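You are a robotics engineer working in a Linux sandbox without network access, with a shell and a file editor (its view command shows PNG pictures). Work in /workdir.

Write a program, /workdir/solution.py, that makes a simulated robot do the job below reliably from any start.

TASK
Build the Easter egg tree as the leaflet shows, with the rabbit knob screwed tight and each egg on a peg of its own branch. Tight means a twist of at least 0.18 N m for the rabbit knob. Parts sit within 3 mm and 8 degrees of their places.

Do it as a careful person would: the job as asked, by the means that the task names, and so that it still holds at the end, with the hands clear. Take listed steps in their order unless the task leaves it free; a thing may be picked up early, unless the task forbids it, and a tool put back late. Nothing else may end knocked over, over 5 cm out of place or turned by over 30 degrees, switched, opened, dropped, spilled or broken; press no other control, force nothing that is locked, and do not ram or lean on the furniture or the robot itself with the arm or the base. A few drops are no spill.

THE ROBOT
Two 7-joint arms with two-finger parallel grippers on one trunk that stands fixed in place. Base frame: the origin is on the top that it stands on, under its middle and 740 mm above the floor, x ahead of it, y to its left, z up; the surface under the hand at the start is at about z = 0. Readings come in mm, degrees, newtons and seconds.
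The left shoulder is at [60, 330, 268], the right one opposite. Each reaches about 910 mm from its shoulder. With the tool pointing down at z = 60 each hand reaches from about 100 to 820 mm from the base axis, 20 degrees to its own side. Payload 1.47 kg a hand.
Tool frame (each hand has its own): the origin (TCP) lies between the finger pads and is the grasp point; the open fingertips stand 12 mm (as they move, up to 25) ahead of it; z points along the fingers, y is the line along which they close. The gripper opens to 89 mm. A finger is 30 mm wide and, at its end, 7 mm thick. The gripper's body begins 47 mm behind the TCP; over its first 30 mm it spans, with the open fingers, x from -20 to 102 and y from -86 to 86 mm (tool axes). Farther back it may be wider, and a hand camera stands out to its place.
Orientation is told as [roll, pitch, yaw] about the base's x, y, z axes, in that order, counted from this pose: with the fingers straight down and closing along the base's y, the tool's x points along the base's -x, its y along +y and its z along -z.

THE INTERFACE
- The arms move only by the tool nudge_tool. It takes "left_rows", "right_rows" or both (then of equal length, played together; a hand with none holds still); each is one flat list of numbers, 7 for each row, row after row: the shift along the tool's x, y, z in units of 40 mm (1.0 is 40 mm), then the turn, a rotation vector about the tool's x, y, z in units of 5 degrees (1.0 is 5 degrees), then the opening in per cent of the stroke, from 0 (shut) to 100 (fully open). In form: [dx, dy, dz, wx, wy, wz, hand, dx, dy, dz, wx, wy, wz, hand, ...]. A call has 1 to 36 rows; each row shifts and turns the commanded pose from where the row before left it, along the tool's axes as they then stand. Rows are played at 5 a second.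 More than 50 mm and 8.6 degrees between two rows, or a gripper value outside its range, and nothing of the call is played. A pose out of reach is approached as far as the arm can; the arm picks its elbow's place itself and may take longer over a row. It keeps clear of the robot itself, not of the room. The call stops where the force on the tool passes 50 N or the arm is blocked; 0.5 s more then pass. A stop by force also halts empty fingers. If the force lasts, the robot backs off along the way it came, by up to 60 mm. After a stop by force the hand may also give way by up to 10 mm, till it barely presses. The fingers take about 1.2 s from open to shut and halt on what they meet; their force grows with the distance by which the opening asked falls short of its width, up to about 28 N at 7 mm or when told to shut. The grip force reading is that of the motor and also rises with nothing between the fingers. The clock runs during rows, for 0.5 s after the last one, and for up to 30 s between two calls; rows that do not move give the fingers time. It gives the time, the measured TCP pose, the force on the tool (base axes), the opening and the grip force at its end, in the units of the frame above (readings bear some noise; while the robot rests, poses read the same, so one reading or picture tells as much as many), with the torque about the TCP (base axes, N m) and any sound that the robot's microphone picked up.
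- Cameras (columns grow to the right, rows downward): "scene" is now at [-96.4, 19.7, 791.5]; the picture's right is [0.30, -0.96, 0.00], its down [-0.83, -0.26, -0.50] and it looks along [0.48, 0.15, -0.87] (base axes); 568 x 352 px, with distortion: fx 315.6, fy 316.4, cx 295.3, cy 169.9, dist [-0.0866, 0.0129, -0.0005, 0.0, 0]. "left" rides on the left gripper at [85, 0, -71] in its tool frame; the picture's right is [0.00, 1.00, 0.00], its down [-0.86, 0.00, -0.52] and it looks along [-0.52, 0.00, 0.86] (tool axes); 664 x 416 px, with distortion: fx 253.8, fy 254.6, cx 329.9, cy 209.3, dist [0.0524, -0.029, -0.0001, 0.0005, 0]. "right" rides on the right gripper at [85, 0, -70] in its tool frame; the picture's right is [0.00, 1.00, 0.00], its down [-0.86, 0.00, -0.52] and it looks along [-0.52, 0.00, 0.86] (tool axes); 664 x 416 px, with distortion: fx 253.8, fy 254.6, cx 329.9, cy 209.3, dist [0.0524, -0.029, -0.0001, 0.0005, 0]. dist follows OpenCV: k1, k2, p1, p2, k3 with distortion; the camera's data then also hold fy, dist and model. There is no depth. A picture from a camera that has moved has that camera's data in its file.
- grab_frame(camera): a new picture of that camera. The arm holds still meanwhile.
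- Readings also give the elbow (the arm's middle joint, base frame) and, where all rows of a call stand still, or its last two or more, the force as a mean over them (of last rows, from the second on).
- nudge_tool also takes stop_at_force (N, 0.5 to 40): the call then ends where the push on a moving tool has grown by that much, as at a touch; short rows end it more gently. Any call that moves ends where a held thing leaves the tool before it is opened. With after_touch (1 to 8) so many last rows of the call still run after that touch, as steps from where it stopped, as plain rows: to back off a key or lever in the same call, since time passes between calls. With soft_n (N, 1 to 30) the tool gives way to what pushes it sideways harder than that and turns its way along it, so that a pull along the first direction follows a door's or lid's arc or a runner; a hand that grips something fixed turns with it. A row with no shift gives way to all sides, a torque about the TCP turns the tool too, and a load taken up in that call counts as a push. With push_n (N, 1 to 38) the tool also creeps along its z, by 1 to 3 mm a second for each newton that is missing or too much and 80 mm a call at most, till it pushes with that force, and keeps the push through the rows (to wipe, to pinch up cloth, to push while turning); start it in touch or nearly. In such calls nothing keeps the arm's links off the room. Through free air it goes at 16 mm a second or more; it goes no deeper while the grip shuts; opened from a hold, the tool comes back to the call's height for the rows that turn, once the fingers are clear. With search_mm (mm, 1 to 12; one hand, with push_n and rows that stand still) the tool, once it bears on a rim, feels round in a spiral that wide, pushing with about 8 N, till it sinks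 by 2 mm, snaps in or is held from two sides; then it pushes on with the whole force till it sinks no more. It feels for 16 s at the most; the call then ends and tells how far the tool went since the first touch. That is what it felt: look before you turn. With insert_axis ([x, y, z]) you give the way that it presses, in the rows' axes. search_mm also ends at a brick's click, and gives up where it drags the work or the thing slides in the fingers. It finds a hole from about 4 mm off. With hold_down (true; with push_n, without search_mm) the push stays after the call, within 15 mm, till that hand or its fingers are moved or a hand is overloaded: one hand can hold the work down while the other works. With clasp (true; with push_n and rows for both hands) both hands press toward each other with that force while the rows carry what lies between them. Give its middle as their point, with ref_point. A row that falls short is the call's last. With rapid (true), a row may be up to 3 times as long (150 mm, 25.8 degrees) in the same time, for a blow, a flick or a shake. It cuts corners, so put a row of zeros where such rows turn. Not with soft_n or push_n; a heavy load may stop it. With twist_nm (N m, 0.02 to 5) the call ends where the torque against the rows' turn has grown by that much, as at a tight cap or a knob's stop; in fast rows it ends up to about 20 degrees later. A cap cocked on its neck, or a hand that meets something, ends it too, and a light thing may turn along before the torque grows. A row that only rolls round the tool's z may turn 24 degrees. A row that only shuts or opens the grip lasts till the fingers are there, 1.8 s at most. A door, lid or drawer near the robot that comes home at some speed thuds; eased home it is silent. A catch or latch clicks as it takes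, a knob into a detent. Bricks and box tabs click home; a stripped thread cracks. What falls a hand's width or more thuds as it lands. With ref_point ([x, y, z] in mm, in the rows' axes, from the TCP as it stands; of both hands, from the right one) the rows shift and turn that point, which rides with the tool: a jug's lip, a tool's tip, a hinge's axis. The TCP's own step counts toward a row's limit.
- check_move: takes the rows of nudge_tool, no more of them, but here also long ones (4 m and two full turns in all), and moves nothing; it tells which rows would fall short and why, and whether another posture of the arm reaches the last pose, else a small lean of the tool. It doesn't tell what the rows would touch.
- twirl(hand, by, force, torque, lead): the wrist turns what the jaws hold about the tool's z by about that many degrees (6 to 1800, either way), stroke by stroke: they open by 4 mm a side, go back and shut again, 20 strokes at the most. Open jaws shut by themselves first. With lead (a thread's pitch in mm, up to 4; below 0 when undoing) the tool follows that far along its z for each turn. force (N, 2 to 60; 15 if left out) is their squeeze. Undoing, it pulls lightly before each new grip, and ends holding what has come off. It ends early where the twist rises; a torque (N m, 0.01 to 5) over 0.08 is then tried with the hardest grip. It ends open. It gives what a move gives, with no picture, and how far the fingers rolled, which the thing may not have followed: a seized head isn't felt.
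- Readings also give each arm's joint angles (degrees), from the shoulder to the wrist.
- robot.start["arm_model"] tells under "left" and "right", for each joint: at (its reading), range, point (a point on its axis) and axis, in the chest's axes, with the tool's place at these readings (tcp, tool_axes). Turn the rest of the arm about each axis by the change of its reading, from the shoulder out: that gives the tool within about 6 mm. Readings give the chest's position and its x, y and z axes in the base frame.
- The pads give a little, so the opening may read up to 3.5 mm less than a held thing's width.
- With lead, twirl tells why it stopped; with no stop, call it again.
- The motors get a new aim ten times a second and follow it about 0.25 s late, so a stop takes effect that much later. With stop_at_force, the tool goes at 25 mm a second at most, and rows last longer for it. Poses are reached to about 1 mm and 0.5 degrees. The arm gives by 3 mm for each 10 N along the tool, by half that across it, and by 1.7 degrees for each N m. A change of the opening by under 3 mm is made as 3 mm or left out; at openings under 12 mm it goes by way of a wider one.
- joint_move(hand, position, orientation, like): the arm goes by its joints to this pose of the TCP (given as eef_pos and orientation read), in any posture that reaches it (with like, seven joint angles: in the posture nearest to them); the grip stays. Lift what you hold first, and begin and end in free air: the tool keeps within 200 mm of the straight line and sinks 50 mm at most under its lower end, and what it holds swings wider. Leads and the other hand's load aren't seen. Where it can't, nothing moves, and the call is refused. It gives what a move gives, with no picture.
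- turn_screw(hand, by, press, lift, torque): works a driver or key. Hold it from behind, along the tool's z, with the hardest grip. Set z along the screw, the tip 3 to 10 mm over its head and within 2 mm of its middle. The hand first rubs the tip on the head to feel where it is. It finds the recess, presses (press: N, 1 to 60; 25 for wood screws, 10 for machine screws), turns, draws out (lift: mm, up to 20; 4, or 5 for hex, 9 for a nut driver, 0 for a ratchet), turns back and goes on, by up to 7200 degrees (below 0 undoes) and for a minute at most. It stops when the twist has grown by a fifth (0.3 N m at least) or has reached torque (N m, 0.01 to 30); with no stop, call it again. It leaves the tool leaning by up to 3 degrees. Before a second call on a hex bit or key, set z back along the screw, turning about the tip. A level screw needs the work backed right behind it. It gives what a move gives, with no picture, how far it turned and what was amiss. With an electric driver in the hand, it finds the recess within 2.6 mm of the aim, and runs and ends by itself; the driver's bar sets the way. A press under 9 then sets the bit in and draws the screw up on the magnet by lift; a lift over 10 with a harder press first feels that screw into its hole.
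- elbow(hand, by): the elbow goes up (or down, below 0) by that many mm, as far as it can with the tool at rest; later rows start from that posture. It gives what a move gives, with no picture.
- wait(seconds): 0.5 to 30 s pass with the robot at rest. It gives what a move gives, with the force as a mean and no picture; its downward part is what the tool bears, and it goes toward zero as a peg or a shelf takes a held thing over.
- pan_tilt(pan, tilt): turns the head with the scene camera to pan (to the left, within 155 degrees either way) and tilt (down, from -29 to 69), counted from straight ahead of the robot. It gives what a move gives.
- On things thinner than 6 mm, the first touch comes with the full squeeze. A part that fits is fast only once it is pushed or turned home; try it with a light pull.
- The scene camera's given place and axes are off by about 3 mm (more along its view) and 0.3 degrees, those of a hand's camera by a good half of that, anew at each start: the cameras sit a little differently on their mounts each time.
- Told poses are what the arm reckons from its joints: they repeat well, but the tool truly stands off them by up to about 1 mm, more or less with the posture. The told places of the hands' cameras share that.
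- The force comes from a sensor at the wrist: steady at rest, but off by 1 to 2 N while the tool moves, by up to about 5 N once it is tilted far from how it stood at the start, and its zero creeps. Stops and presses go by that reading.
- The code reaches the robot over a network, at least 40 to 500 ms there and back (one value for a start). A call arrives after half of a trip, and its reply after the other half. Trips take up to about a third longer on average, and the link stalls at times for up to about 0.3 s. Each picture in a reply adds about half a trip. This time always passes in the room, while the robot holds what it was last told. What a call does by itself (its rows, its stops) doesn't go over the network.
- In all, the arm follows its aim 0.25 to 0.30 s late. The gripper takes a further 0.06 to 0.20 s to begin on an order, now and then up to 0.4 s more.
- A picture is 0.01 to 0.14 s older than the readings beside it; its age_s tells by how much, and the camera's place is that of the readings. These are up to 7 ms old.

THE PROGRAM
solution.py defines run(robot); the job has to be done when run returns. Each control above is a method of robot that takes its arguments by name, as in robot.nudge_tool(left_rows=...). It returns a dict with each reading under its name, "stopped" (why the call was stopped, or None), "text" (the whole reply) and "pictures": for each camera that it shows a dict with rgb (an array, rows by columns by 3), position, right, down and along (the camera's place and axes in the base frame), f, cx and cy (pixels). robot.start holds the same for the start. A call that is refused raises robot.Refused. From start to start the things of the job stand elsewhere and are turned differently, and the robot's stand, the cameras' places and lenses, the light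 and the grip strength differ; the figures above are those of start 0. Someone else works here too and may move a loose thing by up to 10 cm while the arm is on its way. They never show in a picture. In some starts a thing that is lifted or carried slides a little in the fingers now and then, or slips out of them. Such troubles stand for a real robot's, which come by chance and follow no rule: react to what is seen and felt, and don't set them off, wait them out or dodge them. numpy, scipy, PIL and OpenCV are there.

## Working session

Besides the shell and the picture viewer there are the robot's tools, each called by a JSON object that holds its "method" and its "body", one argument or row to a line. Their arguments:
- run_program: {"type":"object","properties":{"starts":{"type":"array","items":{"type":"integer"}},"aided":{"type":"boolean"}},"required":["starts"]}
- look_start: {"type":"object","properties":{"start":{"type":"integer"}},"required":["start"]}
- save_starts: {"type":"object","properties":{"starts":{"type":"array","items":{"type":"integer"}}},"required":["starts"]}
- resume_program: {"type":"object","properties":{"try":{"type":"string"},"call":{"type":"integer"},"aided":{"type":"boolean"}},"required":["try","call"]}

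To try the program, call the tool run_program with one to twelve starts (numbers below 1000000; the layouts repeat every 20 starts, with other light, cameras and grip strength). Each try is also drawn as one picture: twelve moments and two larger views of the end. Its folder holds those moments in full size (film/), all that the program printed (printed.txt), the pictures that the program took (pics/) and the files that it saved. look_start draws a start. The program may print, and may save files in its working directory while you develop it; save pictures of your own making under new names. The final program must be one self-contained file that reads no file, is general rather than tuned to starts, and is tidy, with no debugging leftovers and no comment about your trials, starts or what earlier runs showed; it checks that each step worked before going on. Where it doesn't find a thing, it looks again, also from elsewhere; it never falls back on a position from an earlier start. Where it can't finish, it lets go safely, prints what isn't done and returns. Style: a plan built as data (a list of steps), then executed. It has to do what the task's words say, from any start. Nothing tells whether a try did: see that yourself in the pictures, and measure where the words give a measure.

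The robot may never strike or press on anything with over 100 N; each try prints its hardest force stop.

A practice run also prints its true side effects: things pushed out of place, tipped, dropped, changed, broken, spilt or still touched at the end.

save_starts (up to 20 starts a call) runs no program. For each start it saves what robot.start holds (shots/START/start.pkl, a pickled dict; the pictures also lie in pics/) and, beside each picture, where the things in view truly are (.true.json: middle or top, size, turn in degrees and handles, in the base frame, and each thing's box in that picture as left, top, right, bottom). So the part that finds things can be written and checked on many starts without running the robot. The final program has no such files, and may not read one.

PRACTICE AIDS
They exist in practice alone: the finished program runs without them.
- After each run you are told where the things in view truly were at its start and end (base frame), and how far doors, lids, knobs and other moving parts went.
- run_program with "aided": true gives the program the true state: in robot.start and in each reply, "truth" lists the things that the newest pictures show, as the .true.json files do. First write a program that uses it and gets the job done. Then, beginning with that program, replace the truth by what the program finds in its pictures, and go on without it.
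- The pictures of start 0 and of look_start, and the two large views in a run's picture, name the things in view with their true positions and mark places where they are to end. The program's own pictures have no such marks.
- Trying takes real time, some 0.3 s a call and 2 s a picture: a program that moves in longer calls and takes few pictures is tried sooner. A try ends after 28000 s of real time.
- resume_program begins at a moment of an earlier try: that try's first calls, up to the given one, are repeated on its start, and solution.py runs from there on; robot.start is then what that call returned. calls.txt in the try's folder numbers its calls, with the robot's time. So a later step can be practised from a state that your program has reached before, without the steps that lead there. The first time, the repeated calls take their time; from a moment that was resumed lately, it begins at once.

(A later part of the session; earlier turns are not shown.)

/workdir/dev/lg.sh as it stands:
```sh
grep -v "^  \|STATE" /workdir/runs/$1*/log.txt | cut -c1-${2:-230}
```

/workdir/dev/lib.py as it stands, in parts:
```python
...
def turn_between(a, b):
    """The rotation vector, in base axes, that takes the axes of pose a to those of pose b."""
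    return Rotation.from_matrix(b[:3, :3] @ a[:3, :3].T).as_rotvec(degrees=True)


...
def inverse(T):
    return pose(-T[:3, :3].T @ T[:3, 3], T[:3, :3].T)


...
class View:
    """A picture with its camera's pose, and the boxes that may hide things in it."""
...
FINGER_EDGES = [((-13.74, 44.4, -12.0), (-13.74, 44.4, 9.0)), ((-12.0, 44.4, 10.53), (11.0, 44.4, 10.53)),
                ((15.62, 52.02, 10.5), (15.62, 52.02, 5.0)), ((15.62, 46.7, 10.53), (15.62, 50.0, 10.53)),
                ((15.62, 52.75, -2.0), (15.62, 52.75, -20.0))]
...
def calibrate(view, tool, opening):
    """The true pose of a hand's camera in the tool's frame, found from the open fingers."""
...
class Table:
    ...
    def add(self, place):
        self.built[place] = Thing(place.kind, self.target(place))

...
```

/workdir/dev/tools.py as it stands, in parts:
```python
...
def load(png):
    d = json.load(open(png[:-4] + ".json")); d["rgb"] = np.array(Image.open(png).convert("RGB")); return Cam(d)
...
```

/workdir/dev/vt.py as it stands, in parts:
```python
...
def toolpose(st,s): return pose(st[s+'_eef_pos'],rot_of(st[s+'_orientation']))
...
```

```bash
cd /workdir/dev; sh lg.sh 023_start22 200 | sed -n '3,26p'; grep -B14 "Setback in step 'thread long branch': the long" ../runs/023_start22/log.txt | grep -v lag | cut -c1-230; ls ../runs/023_start22/ | grep "^d0[5-9]"
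```

```text
 PICK #7 t=16 rabbit knob [429.  74.  16.] left c=6.0 off=19 lean=90 roll=-97>-90 J3=0 aside=60 to [505. 327.  35.]
 L #16 load s=0.82 n=66 k=1 moved [-0.7 -0.   0.1  0.   1.2  0. ] err None None
Done: make room
 PICK #20 t=46 longest branch [280. 267.   7.] right c=7.1 off=76 lean=-0 roll=-66>33 J3=0 aside=135 to [329.  86.  67.]
 R #31 foot s=1.00 n=104 k=1 moved [-0.6  0.7] -0.1 err [-1.2  1. ] -0.2
 L #31 load s=0.81 n=174 k=1 moved [-0.7 -0.1  0.2  0.1 -0.1 -0.2] err [ 0.6  0.6 -0.8] tilt 0 vs 0.5
 D #35 True [-0.5 -0.6 -0.8]free
 C #38 longest branch s=0.81 n=134 k=1 colour 0.84 contrast 0.84 share 0.95 dz 0.2
Done: thread longest branch
 PICK #38 t=94 bead [187.  78.  17.] right c=5.0 off=11 lean=41 roll=-12>22 J3=-0 aside=60 to [331.  21.  87.]
 R #49 foot s=0.85 n=156 k=1 moved [1.3 0.1] -0.2 err [0.1 1.1] -0.3
 L #49 load s=0.77 n=84 k=245 moved [ 1.   0.1 -0.8 -0.1  1.2  0.1] err [1.7 0.3 0.3] tilt 0 vs 1.2
 D #53 True [0.8 0.5 0.3]free
 C #56 bead none colour 0.68 contrast 0.68 share 0.12 dz 0.0
Done: thread bead
 PICK #56 t=140 long branch [436. 422.   7.] left c=7.2 off=76 lean=-0 roll=-15>42 J3=0 aside=60 to [405.  11. 115.]
 R #67 foot s=1.00 n=96 k=1 moved [ 0.1 -1.9] 0.2 err [1.2 0.2] -0.1
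 L #67 load s=0.91 n=143 k=1 moved [ 0.7 -0.5 -0.3  0.   0.   0.2] err [ 0.5 -0.5  0.2] tilt 0 vs 0.1
 D #83 False [  0.2  -0.2 104.3][-0.2  0.4 -0.2] [  1.9  -0.2 102.9][ 2.2  0.1 -0.5] [  4.1  -0.3 103.6][-0.1  0.2  0.2] [ -1.8  -0.3 100. ][-0.2  0.2 -0.4] [-0.4  1.3 84.8][ 0.4 -0.8 -1.4] [ 0.3  0.4
 R #85 foot s=0.99 n=96 k=1 moved [ 2.6 -0.7] -0.0 err [0.9 0.5] -0.1
 L #85 load s=0.76 n=117 k=245 moved [ -0.8   0.2 -10.7   0.   -7.6  -0.2] err [ 0.4  0.1 -0.4] tilt 8 vs 7.9
Setback in step 'thread long branch': the long branch has slid too far between the fingers
Setback in step 'thread long branch': there is no place to set the long branch down
Setback in step 'thread long branch': there is no place to set the long branch down
  #80 t=192 nudge l n=22 {'stop_at_force': 4.0} p=[405.0, 9.5, 200.0] o=[0.3, -0.1, -179.7] F=[-0.3, 0.2, -2.0] M=[-0.01, -0.17, 0.03] w=28.0 q=[17, 2, 26, 120, -1, 58, 44] stopped in row 3 (left hand): TOUCH
  #81 t=194 nudge l n=3  p=[406.6, 9.0, 204.7] o=[0.3, -0.3, -179.6] F=[-0.5, 1.9, -0.3] M=[-0.02, 0.05, -0.14] w=28.0 q=[17, 2, 26, 119, -1, 59, 44] 
  #82 t=195 nudge l n=23 {'stop_at_force': 4.0} p=[406.2, 8.7, 200.2] o=[0.3, -0.2, -179.7] F=[0.0, 0.4, -1.4] M=[-0.02, -0.11, 0.01] w=28.0 q=[17, 2, 26, 119, -1, 59, 44] stopped in row 3 (left hand): TOUCH
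  #83 t=196 nudge l n=3  p=[407.7, 8.3, 204.3] o=[0.3, -0.4, -179.8] F=[-0.6, 1.1, -0.4] M=[-0.02, 0.03, -0.06] w=28.0 q=[17, 2, 26, 118, -1, 60, 44] 
 D #83 False [  0.2  -0.2 104.3][-0.2  0.4 -0.2] [  1.9  -0.2 102.9][ 2.2  0.1 -0.5] [  4.1  -0.3 103.6][-0.1  0.2  0.2] [ -1.8  -0.3 100. ][-0.2  0.2 -0.4] [-0.4  1.3 84.8][ 0.4 -0.8 -1.4] [ 0.3  0.4 85.1][ 1.4 -0.9 -1.6] [ 1.5 -
  #84 t=198 nudge l n=5  p=[406.0, 9.2, 258.1] o=[0.3, -0.4, -179.7] F=[0.6, 0.3, -0.5] M=[-0.03, 0.04, 0.0] w=28.0 q=[17, -1, 25, 112, 1, 68, 42] 
  #85 picture left
 R #85 foot s=0.99 n=96 k=1 moved [ 2.6 -0.7] -0.0 err [0.9 0.5] -0.1
 L #85 load s=0.76 n=117 k=245 moved [ -0.8   0.2 -10.7   0.   -7.6  -0.2] err [ 0.4  0.1 -0.4] tilt 8 vs 7.9
Setback in step 'thread long branch': the long branch has slid too far between the fingers
d056_in.jpg
d067_foot.jpg
d067_load.jpg
d085_foot.jpg
d085_load.jpg
```

```bash
cd /workdir/dev; grep -A32 "#67 picture" ../runs/023_start22/log.txt | sed 's/q=\[[^]]*\]//; s/{.*}//; s/nudge l//' | cut -c1-170; grep "^ D " ../runs/023_start*/log.txt | grep -v "True \[[^]]*\]free$" | sed 's/.*runs.//; s/log.txt//' | cut -c1-250
```

```text
  #67 picture left
 R #67 foot s=1.00 n=96 k=1 moved [ 0.1 -1.9] 0.2 err [1.2 0.2] -0.1
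 L #67 load s=0.91 n=143 k=1 moved [ 0.7 -0.5 -0.3  0.   0.   0.2] err [ 0.5 -0.5  0.2] tilt 0 vs 0.1
  #68 t=169  n=2  p=[407.0, 9.4, 253.7] o=[0.1, -0.1, -179.6] F=[0.4, 0.2, -0.4] M=[-0.04, 0.0, 0.01] w=28.0  
      lag [ 2.27  0.31 -0.2 ] [ 0.02 -0.02  0.15]
  #69 t=171  n=5  p=[404.2, 9.0, 241.3] o=[0.1, -0.1, -179.6] F=[0.4, 0.2, -0.4] M=[-0.05, 0.02, -0.01] w=28.0  
      lag [1.75 0.22 0.4 ] [ 0.04 -0.04  0.3 ]
  #70 t=174  n=36  p=[404.9, 8.9, 219.2] o=[0.0, -0.4, -179.9] F=[0.2, 0.6, -0.6] M=[-0.05, -0.01, -0.02] w=28.0  stopped in row 14 (left hand): TOUCH
      lag [ 1.92  0.04 -0.05] [-0.    0.24  0.15]
  #71 t=176  n=4  p=[407.4, 8.6, 223.7] o=[0.1, 0.1, -179.3] F=[-1.7, 0.1, 0.0] M=[-0.03, 0.08, 0.0] w=28.0  
      lag [ 1.17 -0.49  0.5 ] [ 0.02 -0.22  0.45]
  #72 t=178  n=32  p=[406.6, 8.9, 217.8] o=[0.1, -0.6, -179.9] F=[0.5, 0.2, -0.5] M=[-0.03, 0.01, 0.0] w=28.0  stopped in row 8 (left hand): TOUCH
      lag [ 1.11 -0.5  -0.21] [-0.1   0.34  0.13]
  #73 t=180  n=3  p=[408.7, 8.8, 221.8] o=[0.1, 0.0, -179.9] F=[0.4, 0.2, -0.6] M=[-0.04, 0.01, 0.0] w=28.0  
      lag [ 0.9  -0.15  0.  ] [ 0.02 -0.12 -0.15]
  #74 t=182  n=31  p=[408.8, 8.8, 218.5] o=[0.1, -0.4, -179.5] F=[0.3, 0.4, -0.4] M=[-0.07, 0.0, 0.01] w=28.0  stopped in row 6 (left hand): TOUCH
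      lag [ 1.41 -0.23 -0.14] [-0.1   0.22  0.18]
  #75 t=183  n=4  p=[404.3, 9.2, 223.0] o=[0.2, -0.2, -179.5] F=[0.6, 0.2, -0.4] M=[-0.02, 0.04, 0.01] w=28.0  
      lag [1.07 0.12 0.5 ] [-0.08  0.08  0.25]
  #76 t=186  n=32  p=[402.9, 8.8, 214.9] o=[0.2, -0.2, 180.0] F=[0.4, 0.4, -0.8] M=[-0.07, 0.01, 0.0] w=28.0  stopped in row 9 (left hand): TOUCH
      lag [ 0.73 -0.16 -0.13] [-0.17  0.16 -0.  ]
  #77 t=187  n=4  p=[405.6, 10.7, 219.7] o=[0.3, 0.0, -179.5] F=[0.5, 0.2, -0.5] M=[-0.04, 0.03, 0.0] w=28.0  
      lag [0.88 0.11 0.8 ] [-0.18 -0.12  0.25]
  #78 t=190  n=29  p=[404.3, 10.4, 199.7] o=[0.2, 0.1, -179.9] F=[0.9, -0.6, -1.9] M=[-0.05, -0.16, 0.01] w=28.0  stopped in row 9 (left hand): TOUCH
      lag [ 0.46 -0.08 -0.2 ] [-0.2  -0.34  0.1 ]
  #79 t=191  n=3  p=[405.7, 9.5, 204.7] o=[0.3, -0.1, -179.6] F=[-1.7, 1.1, -0.4] M=[-0.03, 0.04, -0.08] w=28.0  
      lag [ 1.  -0.1  1. ] [-0.18 -0.02  0.15]
  #80 t=192  n=22  p=[405.0, 9.5, 200.0] o=[0.3, -0.1, -179.7] F=[-0.3, 0.2, -2.0] M=[-0.01, -0.17, 0.03] w=28.0  stopped in row 3 (left hand): TOUCH
      lag [ 0.34 -0.1   0.04] [-0.27 -0.02  0.06]
  #81 t=194  n=3  p=[406.6, 9.0, 204.7] o=[0.3, -0.3, -179.6] F=[-0.5, 1.9, -0.3] M=[-0.02, 0.05, -0.14] w=28.0  
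      lag [0.59 0.15 0.7 ] [-0.18  0.18  0.15]
  #82 t=195  n=23  p=[406.2, 8.7, 200.2] o=[0.3, -0.2, -179.7] F=[0.0, 0.4, -1.4] M=[-0.02, -0.11, 0.01] w=28.0  stopped in row 3 (left hand): TOUCH
      lag [ 0.22 -0.14 -0.25] [-0.27  0.09  0.06]
023_start22/: D #83 False [  0.2  -0.2 104.3][-0.2  0.4 -0.2] [  1.9  -0.2 102.9][ 2.2  0.1 -0.5] [  4.1  -0.3 103.6][-0.1  0.2  0.2] [ -1.8  -0.3 100. ][-0.2  0.2 -0.4] [-0.4  1.3 84.8][ 0.4 -0.8 -1.4] [ 0.3  0.4 85.1][ 1.4 -0.9 -1.6] [ 1.5 -0.4 85.
023_start25/: D #34 True [0.5 0.2 0.7][-0.3 -0.4  1.1]
023_start25/: D #124 True [-0.3  0.4  8.5][-0.2  0.2  0. ] [ 0.6 -0.1 10.1][-2.3 -0.4  0.5] [-0.4 -0.5  8.4][-0.1  0.3 -0.2] [-1.2 -0.2 -0.4]free
023_start25/: D #157 True [-0.1  0.6  5.3][ 0.   0.6 -0.3]
023_start25/: D #226 True [0.1 0.3 0. ][-0.4  0.   0.9]
023_start25/: D #246 True [-0.3  0.4  7.3][-0.  -0.2  0.1] [ 2.3  0.2 10.9][ 0.1 -0.3  0.5] [-0.9 -0.5 -0.1][-0.2 -0.2  0.5]
023_start25/: D #297 True [-0.3 -0.3  6.9][-0.1  0.4  0.5]
023_start25/: D #333 True [0.3 0.2 7.7][-0.4 -0.2  0.1] [ 2.2 -1.6 10.8][-0.3  0.3  0.6] [-0.8 -0.7 -0.1]free
023_start26/: D #51 True [-0.4 -0.6 -0.5][0.2 0.  1.2]
023_start26/: D #173 True [-0.6 -0.5  5.3][ 0.2 -0.4  0.7]
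023_start26/: D #228 True [-0.3  0.1  8. ][-0.9  0.7  0.2] [-1.6  0.4 -0. ]free
023_start26/: D #246 True [-0.2 -0.   7. ][-0.7 -0.4 -0.1] [-0.7 -0.7  0.3]free
023_start26/: D #264 True [-0.6 -0.5  8. ][-1.5 -0.2  0.2] [-1.7 -0.3 -0.1]free
023_start26/: D #280 True [-0.2  0.4 -0.2][0.4 0.  0.6]
023_start26/: D #301 True [0.1 0.1 7.4][-0.4  0.2  0.3] [0.7 0.4 8.4][-0.6  0.4  0.5] [-1.4  0.  -0. ]free
023_start26/: D #334 True [ 0.1 -0.7 -0.6][ 0.1 -0.2  0.4]
023_start27/: D #44 True [  0.3  -0.7 152.7][-0.4 -0.7  0.5] [ 0.6 -1.4 -0.3][-0.4 -0.1  1.2]
023_start27/: D #113 True [-0.1 -0.7 57. ][-0.8 -1.   1.6] [-0.3 -1.3  0.2]free
023_start27/: D #149 True [-0.8 -0.4  9.4][-1.3  0.1  0.8] [-1.8 -0.8 -0.1]free
023_start27/: D #180 True [-1.   0.1  4.9][-1.7 -1.3  0.9]
023_start27/: D #254 True [-0.4 -0.5  7.9][-0.5 -0.   0.2] [ 0.8 -0.5  9.1][-0.6  0.4  0.4] [-1.4 -0.5  0. ]free
023_start27/: D #270 True [ 0.  -0.2 -0.4][-0.3 -0.1  0.4]
023_start27/: D #287 True [-0.3  0.3  6.9][-0.5 -0.1 -0.3]
023_start27/: D #308 True [ 0.3 -0.1  7.4][-0.4  0.2  0.1] [ 2.5  0.4 10.3][-0.1 -0.2  0.5] [-1.3 -0.1 -0.8]free
023_start27/: D #345 True [1.  0.4 9.9][-0.1 -0.1  0.6] [ 0.9 -0.1  9.8][-0.1 -0.2  0.9] [-1.2  0.3 -0.5]free
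023_start27/: D #362 True [ 0.5 -0.2 -0.1][-0.1 -0.1  0.7]
023_start29/: D #43 True [  0.8   0.8 139.1][-0.5  0.2  0.8] [  1.4   0.7 138.9][-0.1 -0.1  0.4] [-1.8 -0.1  0.2]free
023_start29/: D #115 True [-0.2 -0.  41.6][ 0.   0.  -0.3] [ 1.1 -0.  42.5][-0.1 -0.  -0.2] [-1.8 -0.4  0.2]free
023_start29/: D #147 True [-1.8  0.4  9.5][-2.5 -0.3  1.7] [-2.6 -0.2 -0.5]free
023_start29/: D #180 True [-0.8 -0.4  5.6][ 0.2 -0.9 -0.5]
023_start29/: D #258 True [-0.   0.2  8.3][-0.8  0.1  0.2] [1.  0.3 9.7][-0.9 -0.5  0.6] [-0.5  0.   7.4][-1.1  0.7 -0.4] [-1.7  1.6  9.3][-0.  -0.4  0.3] [-0.5 -0.3 -0.1]free
023_start29/: D #346 True [-0.   0.2  7.3][-0.   0.2 -0.3] [0.5 0.  7.9][-0.9 -0.1  0.1] [-0.2  0.2  0.2]free
023_start30/: D #53 True [  0.6  -0.1 152.3][ 0.2 -0.  -0.3] [ 1.2 -0.2 -0.5]free
023_start30/: D #171 True [-0.6 -0.5  5.7][ 0.2 -0.2  0.3]
023_start30/: D #224 True [-0.7  0.2  5.6][-0.   0.2  0.6]
023_start30/: D #245 True [-0.5  0.4  7.4][-0.   0.3  0.2] [ 3.4  1.  10.8][0.3 0.  0.3] [-1.  -0.3 -0.2][0.2 0.5 1.2]
023_start30/: D #268 True [-0.2 -0.5  9.2][-0.5 -0.   0.8] [ 0.9  0.4 10.2][-1.1 -0.2  0.1] [-0.6 -0.3  8.7][-0.2 -0.1  0.1] [-2.  -0.3 -0.1][ 0.3 -0.   0.5]
023_start30/: D #288 True [0.7 0.1 9.2][-0.2  0.  -0.1] [ 0.8 -0.1  8.5][-0.1 -0.4  0. ] [-1.6  0.1 -0.4][0.1 0.1 0.9]
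023_start30/: D #358 True [0.1 0.7 8.1][-0.6 -0.2  0.4] [ 2.2 -0.2 10.4][-0.2 -0.1  0.8] [-1.  -0.7 -0.8]free
```

```bash
cd /workdir/dev; cat > t_rel.py <<'EOF'
"""relative error of load and target along/across the tool, from the logs"""
import re,glob,sys,numpy as np
from collections import defaultdict
np.set_printoptions(suppress=True,precision=2)
A=defaultdict(list);B=defaultdict(list)
v=lambda s:np.array(s.split(),float)
for f in sorted(glob.glob(f'/workdir/runs/{sys.argv[1]}*/log.txt')):
    R=None
    for l in open(f):
        m=re.match(r'  #(\d+) t=\S+ (\w+) ([lr]) .*?o=(\[.*?\])',l)
        if m: yaw=np.radians(eval(m.group(4))[2]+180);side=m.group(3)
        m=re.match(r' PICK #\d+ t=\d+ (.*?) \[.*lean=(\S+)',l)
        if m: fam=m.group(1).split()[-1];lean=abs(float(m.group(2)))>15;R=None
        m=re.match(r' R #(\d+) .* err \[(.*?)\]',l)
        if m: R=(m.group(1),v(m.group(2)))
        m=re.match(r' L #(\d+) .*moved \[(.*?)\] err \[(.*?)\]',l)
        if m and R and R[0]==m.group(1):
            c,s=np.cos(yaw),np.sin(yaw);r=np.array([c*R[1][0]+s*R[1][1],-s*R[1][0]+c*R[1][1]]);e=v(m.group(3))
            row=np.r_[e[:2]-r,e,r,v(m.group(2))[[0,2,4]]];A[fam,lean].append(row);B[f.split('/')[-2][-2:],side].append(row)
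for D in (A,B):
    for k,x in sorted(D.items()): x=np.array(x);print(k,len(x),'rel',x[:,:2].mean(0),x[:,:2].std(0),'load',x[:,2:5].mean(0),'target',x[:,5:7].mean(0),'moved',x[:,7:].mean(0))
EOF
python3 t_rel.py 023; echo; python3 t_rel.py 021 | grep -v "^('[0-9]"
```

```text
('bead', False) 4 rel [-0.64 -0.27] [0.61 0.31] load [ 0.28  0.2  -0.33] target [0.91 0.47] moved [-0.4   0.22  0.15]
('bead', True) 12 rel [ 0.2  -0.05] [1.01 0.4 ] load [ 0.64  0.17 -0.07] target [0.44 0.21] moved [-0.37  0.27 -0.05]
('branch', False) 23 rel [-0.62 -0.63] [0.76 0.55] load [ 0.6   0.19 -0.11] target [1.21 0.82] moved [-0.33 -0.04 -0.06]
('egg', False) 39 rel [-0.57 -0.02] [0.61 0.69] load [0.25 0.13 0.17] target [0.82 0.16] moved [-0.41  0.05 -0.3 ]
('egg', True) 1 rel [0.4  0.71] [0. 0.] load [-0.2  0.8  0.8] target [-0.6   0.09] moved [-0.5  0.3 -0.4]
('knob', False) 3 rel [-0.6  -0.15] [0.19 0.43] load [ 0.17  0.2  -0.57] target [0.77 0.35] moved [-0.57  0.3  -0.2 ]
('22', 'l') 2 rel [-0.6  -0.55] [0.1  0.15] load [ 0.45 -0.2  -0.1 ] target [1.05 0.35] moved [-0.05 -5.5  -3.8 ]
('22', 'r') 2 rel [ 0.11 -0.24] [0.5  0.36] load [ 1.15  0.45 -0.25] target [1.04 0.69] moved [ 0.15 -0.3   0.55]
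('25', 'l') 12 rel [-0.4   0.05] [0.72 0.35] load [0.56 0.07 0.11] target [0.96 0.02] moved [-0.3  -0.09  0.  ]
('25', 'r') 4 rel [-0.25 -0.09] [0.48 0.17] load [0.3  0.6  0.08] target [0.55 0.69] moved [-0.47 -0.03 -0.33]
('26', 'l') 10 rel [-0.22 -0.46] [0.57 0.53] load [ 0.23  0.21 -0.48] target [0.45 0.67] moved [-0.57  0.72 -0.3 ]
('26', 'r') 6 rel [-0.61 -0.64] [0.68 0.55] load [0.12 0.   0.32] target [0.73 0.64] moved [-0.25  0.07 -0.25]
('27', 'l') 12 rel [-0.56 -0.59] [0.72 0.9 ] load [0.24 0.13 0.05] target [0.8  0.73] moved [-0.47  0.07 -0.02]
('27', 'r') 3 rel [-0.51  0.21] [0.35 0.16] load [ 0.07 -0.03 -0.47] target [ 0.57 -0.25] moved [-0.77  0.47 -0.27]
('29', 'l') 7 rel [-0.49  0.75] [0.65 0.25] load [-0.09  0.44  0.17] target [ 0.4  -0.31] moved [-0.27  0.04 -0.1 ]
('29', 'r') 9 rel [-1.   -0.36] [0.79 0.48] load [ 0.64 -0.16  0.03] target [1.64 0.21] moved [-0.53  0.09 -0.07]
('30', 'l') 9 rel [-0.64 -0.16] [0.62 0.5 ] load [0.23 0.44 0.19] target [0.87 0.6 ] moved [-0.32  0.71  0.17]
('30', 'r') 6 rel [ 0.15 -0.19] [1.26 0.6 ] load [1.35 0.1  0.1 ] target [1.2  0.29] moved [-0.32  0.3  -0.18]

('bead', False) 4 rel [-0.04 -0.18] [0.68 0.33] load [0.75 0.2  0.75] target [0.79 0.38] moved [ 0.45 -0.45  0.12]
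('bead', True) 14 rel [ 0.13 -0.19] [1.04 0.36] load [ 0.57 -0.13  0.27] target [0.45 0.06] moved [ 0.47 -0.57  0.34]
('branch', False) 25 rel [ 0.05 -0.5 ] [1.37 0.48] load [0.81 0.21 0.06] target [0.76 0.71] moved [0.   0.29 0.28]
('egg', False) 43 rel [-0.38 -0.28] [0.55 0.62] load [0.58 0.2  0.57] target [0.96 0.48] moved [-0.11 -0.22 -0.34]
```

{"method": "save_starts", "body": {
  "starts": [22,25,26,27,29,30]
}}

```text
shots/22: start.pkl, pics/000_scene.true.json, pics/000_right.true.json, pics/000_left.true.json
shots/25: start.pkl, pics/000_scene.true.json, pics/000_right.true.json, pics/000_left.true.json
shots/26: start.pkl, pics/000_scene.true.json, pics/000_right.true.json, pics/000_left.true.json
shots/27: start.pkl, pics/000_scene.true.json, pics/000_right.true.json, pics/000_left.true.json
shots/29: start.pkl, pics/000_scene.true.json, pics/000_right.true.json, pics/000_left.true.json
shots/30: start.pkl, pics/000_scene.true.json, pics/000_right.true.json, pics/000_left.true.json
```

```bash
cd /workdir/dev; cat vt.py | head -20; cat > t_half.py <<'EOF'
from t_det2 import *
import lib
np.set_printoptions(suppress=True,precision=2)
E0=list(lib.FINGER_EDGES)
def mounts(ids,dc,shift):
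    lib.FINGER_EDGES[:]=[(np.add(a,shift),np.add(b,shift)) for a,b in E0];out={}
    for i in ids:
        st=pickle.load(open(f'../shots/{i}/start.pkl','rb'))
        for s in ('left','right'):
            v=View(st['pictures'][s]);v.centre=v.centre+dc;T=toolpose(st,s);m=calibrate(v,T,88.8);m0=inverse(T)@v.camera
            out[i,s]=(m,np.r_[m[:3,3]-m0[:3,3],turn_between(m0,m)])
    return out
if __name__=='__main__':
  ids=[*range(20),22,25,26,27,29,30]
  for dc,shift in ((0,(0,0,0)),(-.5,(0,0,0)),(-.5,(-.2,0,-.1))):
    d=np.array([x[1] for x in mounts(ids,dc,shift).values()]);print(dc,shift,d.mean(0),d.std(0))
EOF
python3 t_half.py
```

```text
import json,pickle,glob,sys,time
from PIL import Image
from lib import *
import tools
from tools import sheet, rot_of
np.set_printoptions(suppress=True,precision=2,linewidth=180)
def pic(png):
    d=json.load(open(png[:-4]+'.json'));d['rgb']=np.array(Image.open(png).convert('RGB'));return d
def toolpose(st,s): return pose(st[s+'_eef_pos'],rot_of(st[s+'_orientation']))
def draw(view,items,S=3,crop=None,gamma=.8):
    im=cv2.resize((255*(view.rgb/255)**gamma).astype(np.uint8),None,fx=S,fy=S,interpolation=cv2.INTER_CUBIC);allp=[]
    for T,pieces,boxes in items:
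        for p in pieces:
            pts,n=outline(view,apply(T,p.points))
            if not len(pts): continue
            ok=view.shows(pts,[(m,h-.6) for m,h in moved_boxes(T,boxes)])
            for (u,v) in view.project(pts[ok]):
                cv2.circle(im,(int(((u+.5)*S-.5)*16),int(((v+.5)*S-.5)*16)),12,(255,0,0) if p.sharp else (0,0,255),-1,cv2.LINE_AA,4);allp.append((u,v))
    if crop and not allp: return im[:crop*S,:crop*S]
    if crop and allp:
0 (0, 0, 0) [ 0.06  0.3  -0.17 -0.03  0.02  0.01] [1.3  1.01 1.69 0.09 0.02 0.06]
-0.5 (0, 0, 0) [ 0.21  0.13 -0.07 -0.01  0.03  0.01] [1.3  1.01 1.68 0.08 0.02 0.06]
-0.5 (-0.2, 0, -0.1) [ 0.02  0.13 -0.17 -0.01  0.02  0.01] [1.3  1.01 1.68 0.08 0.02 0.06]
```

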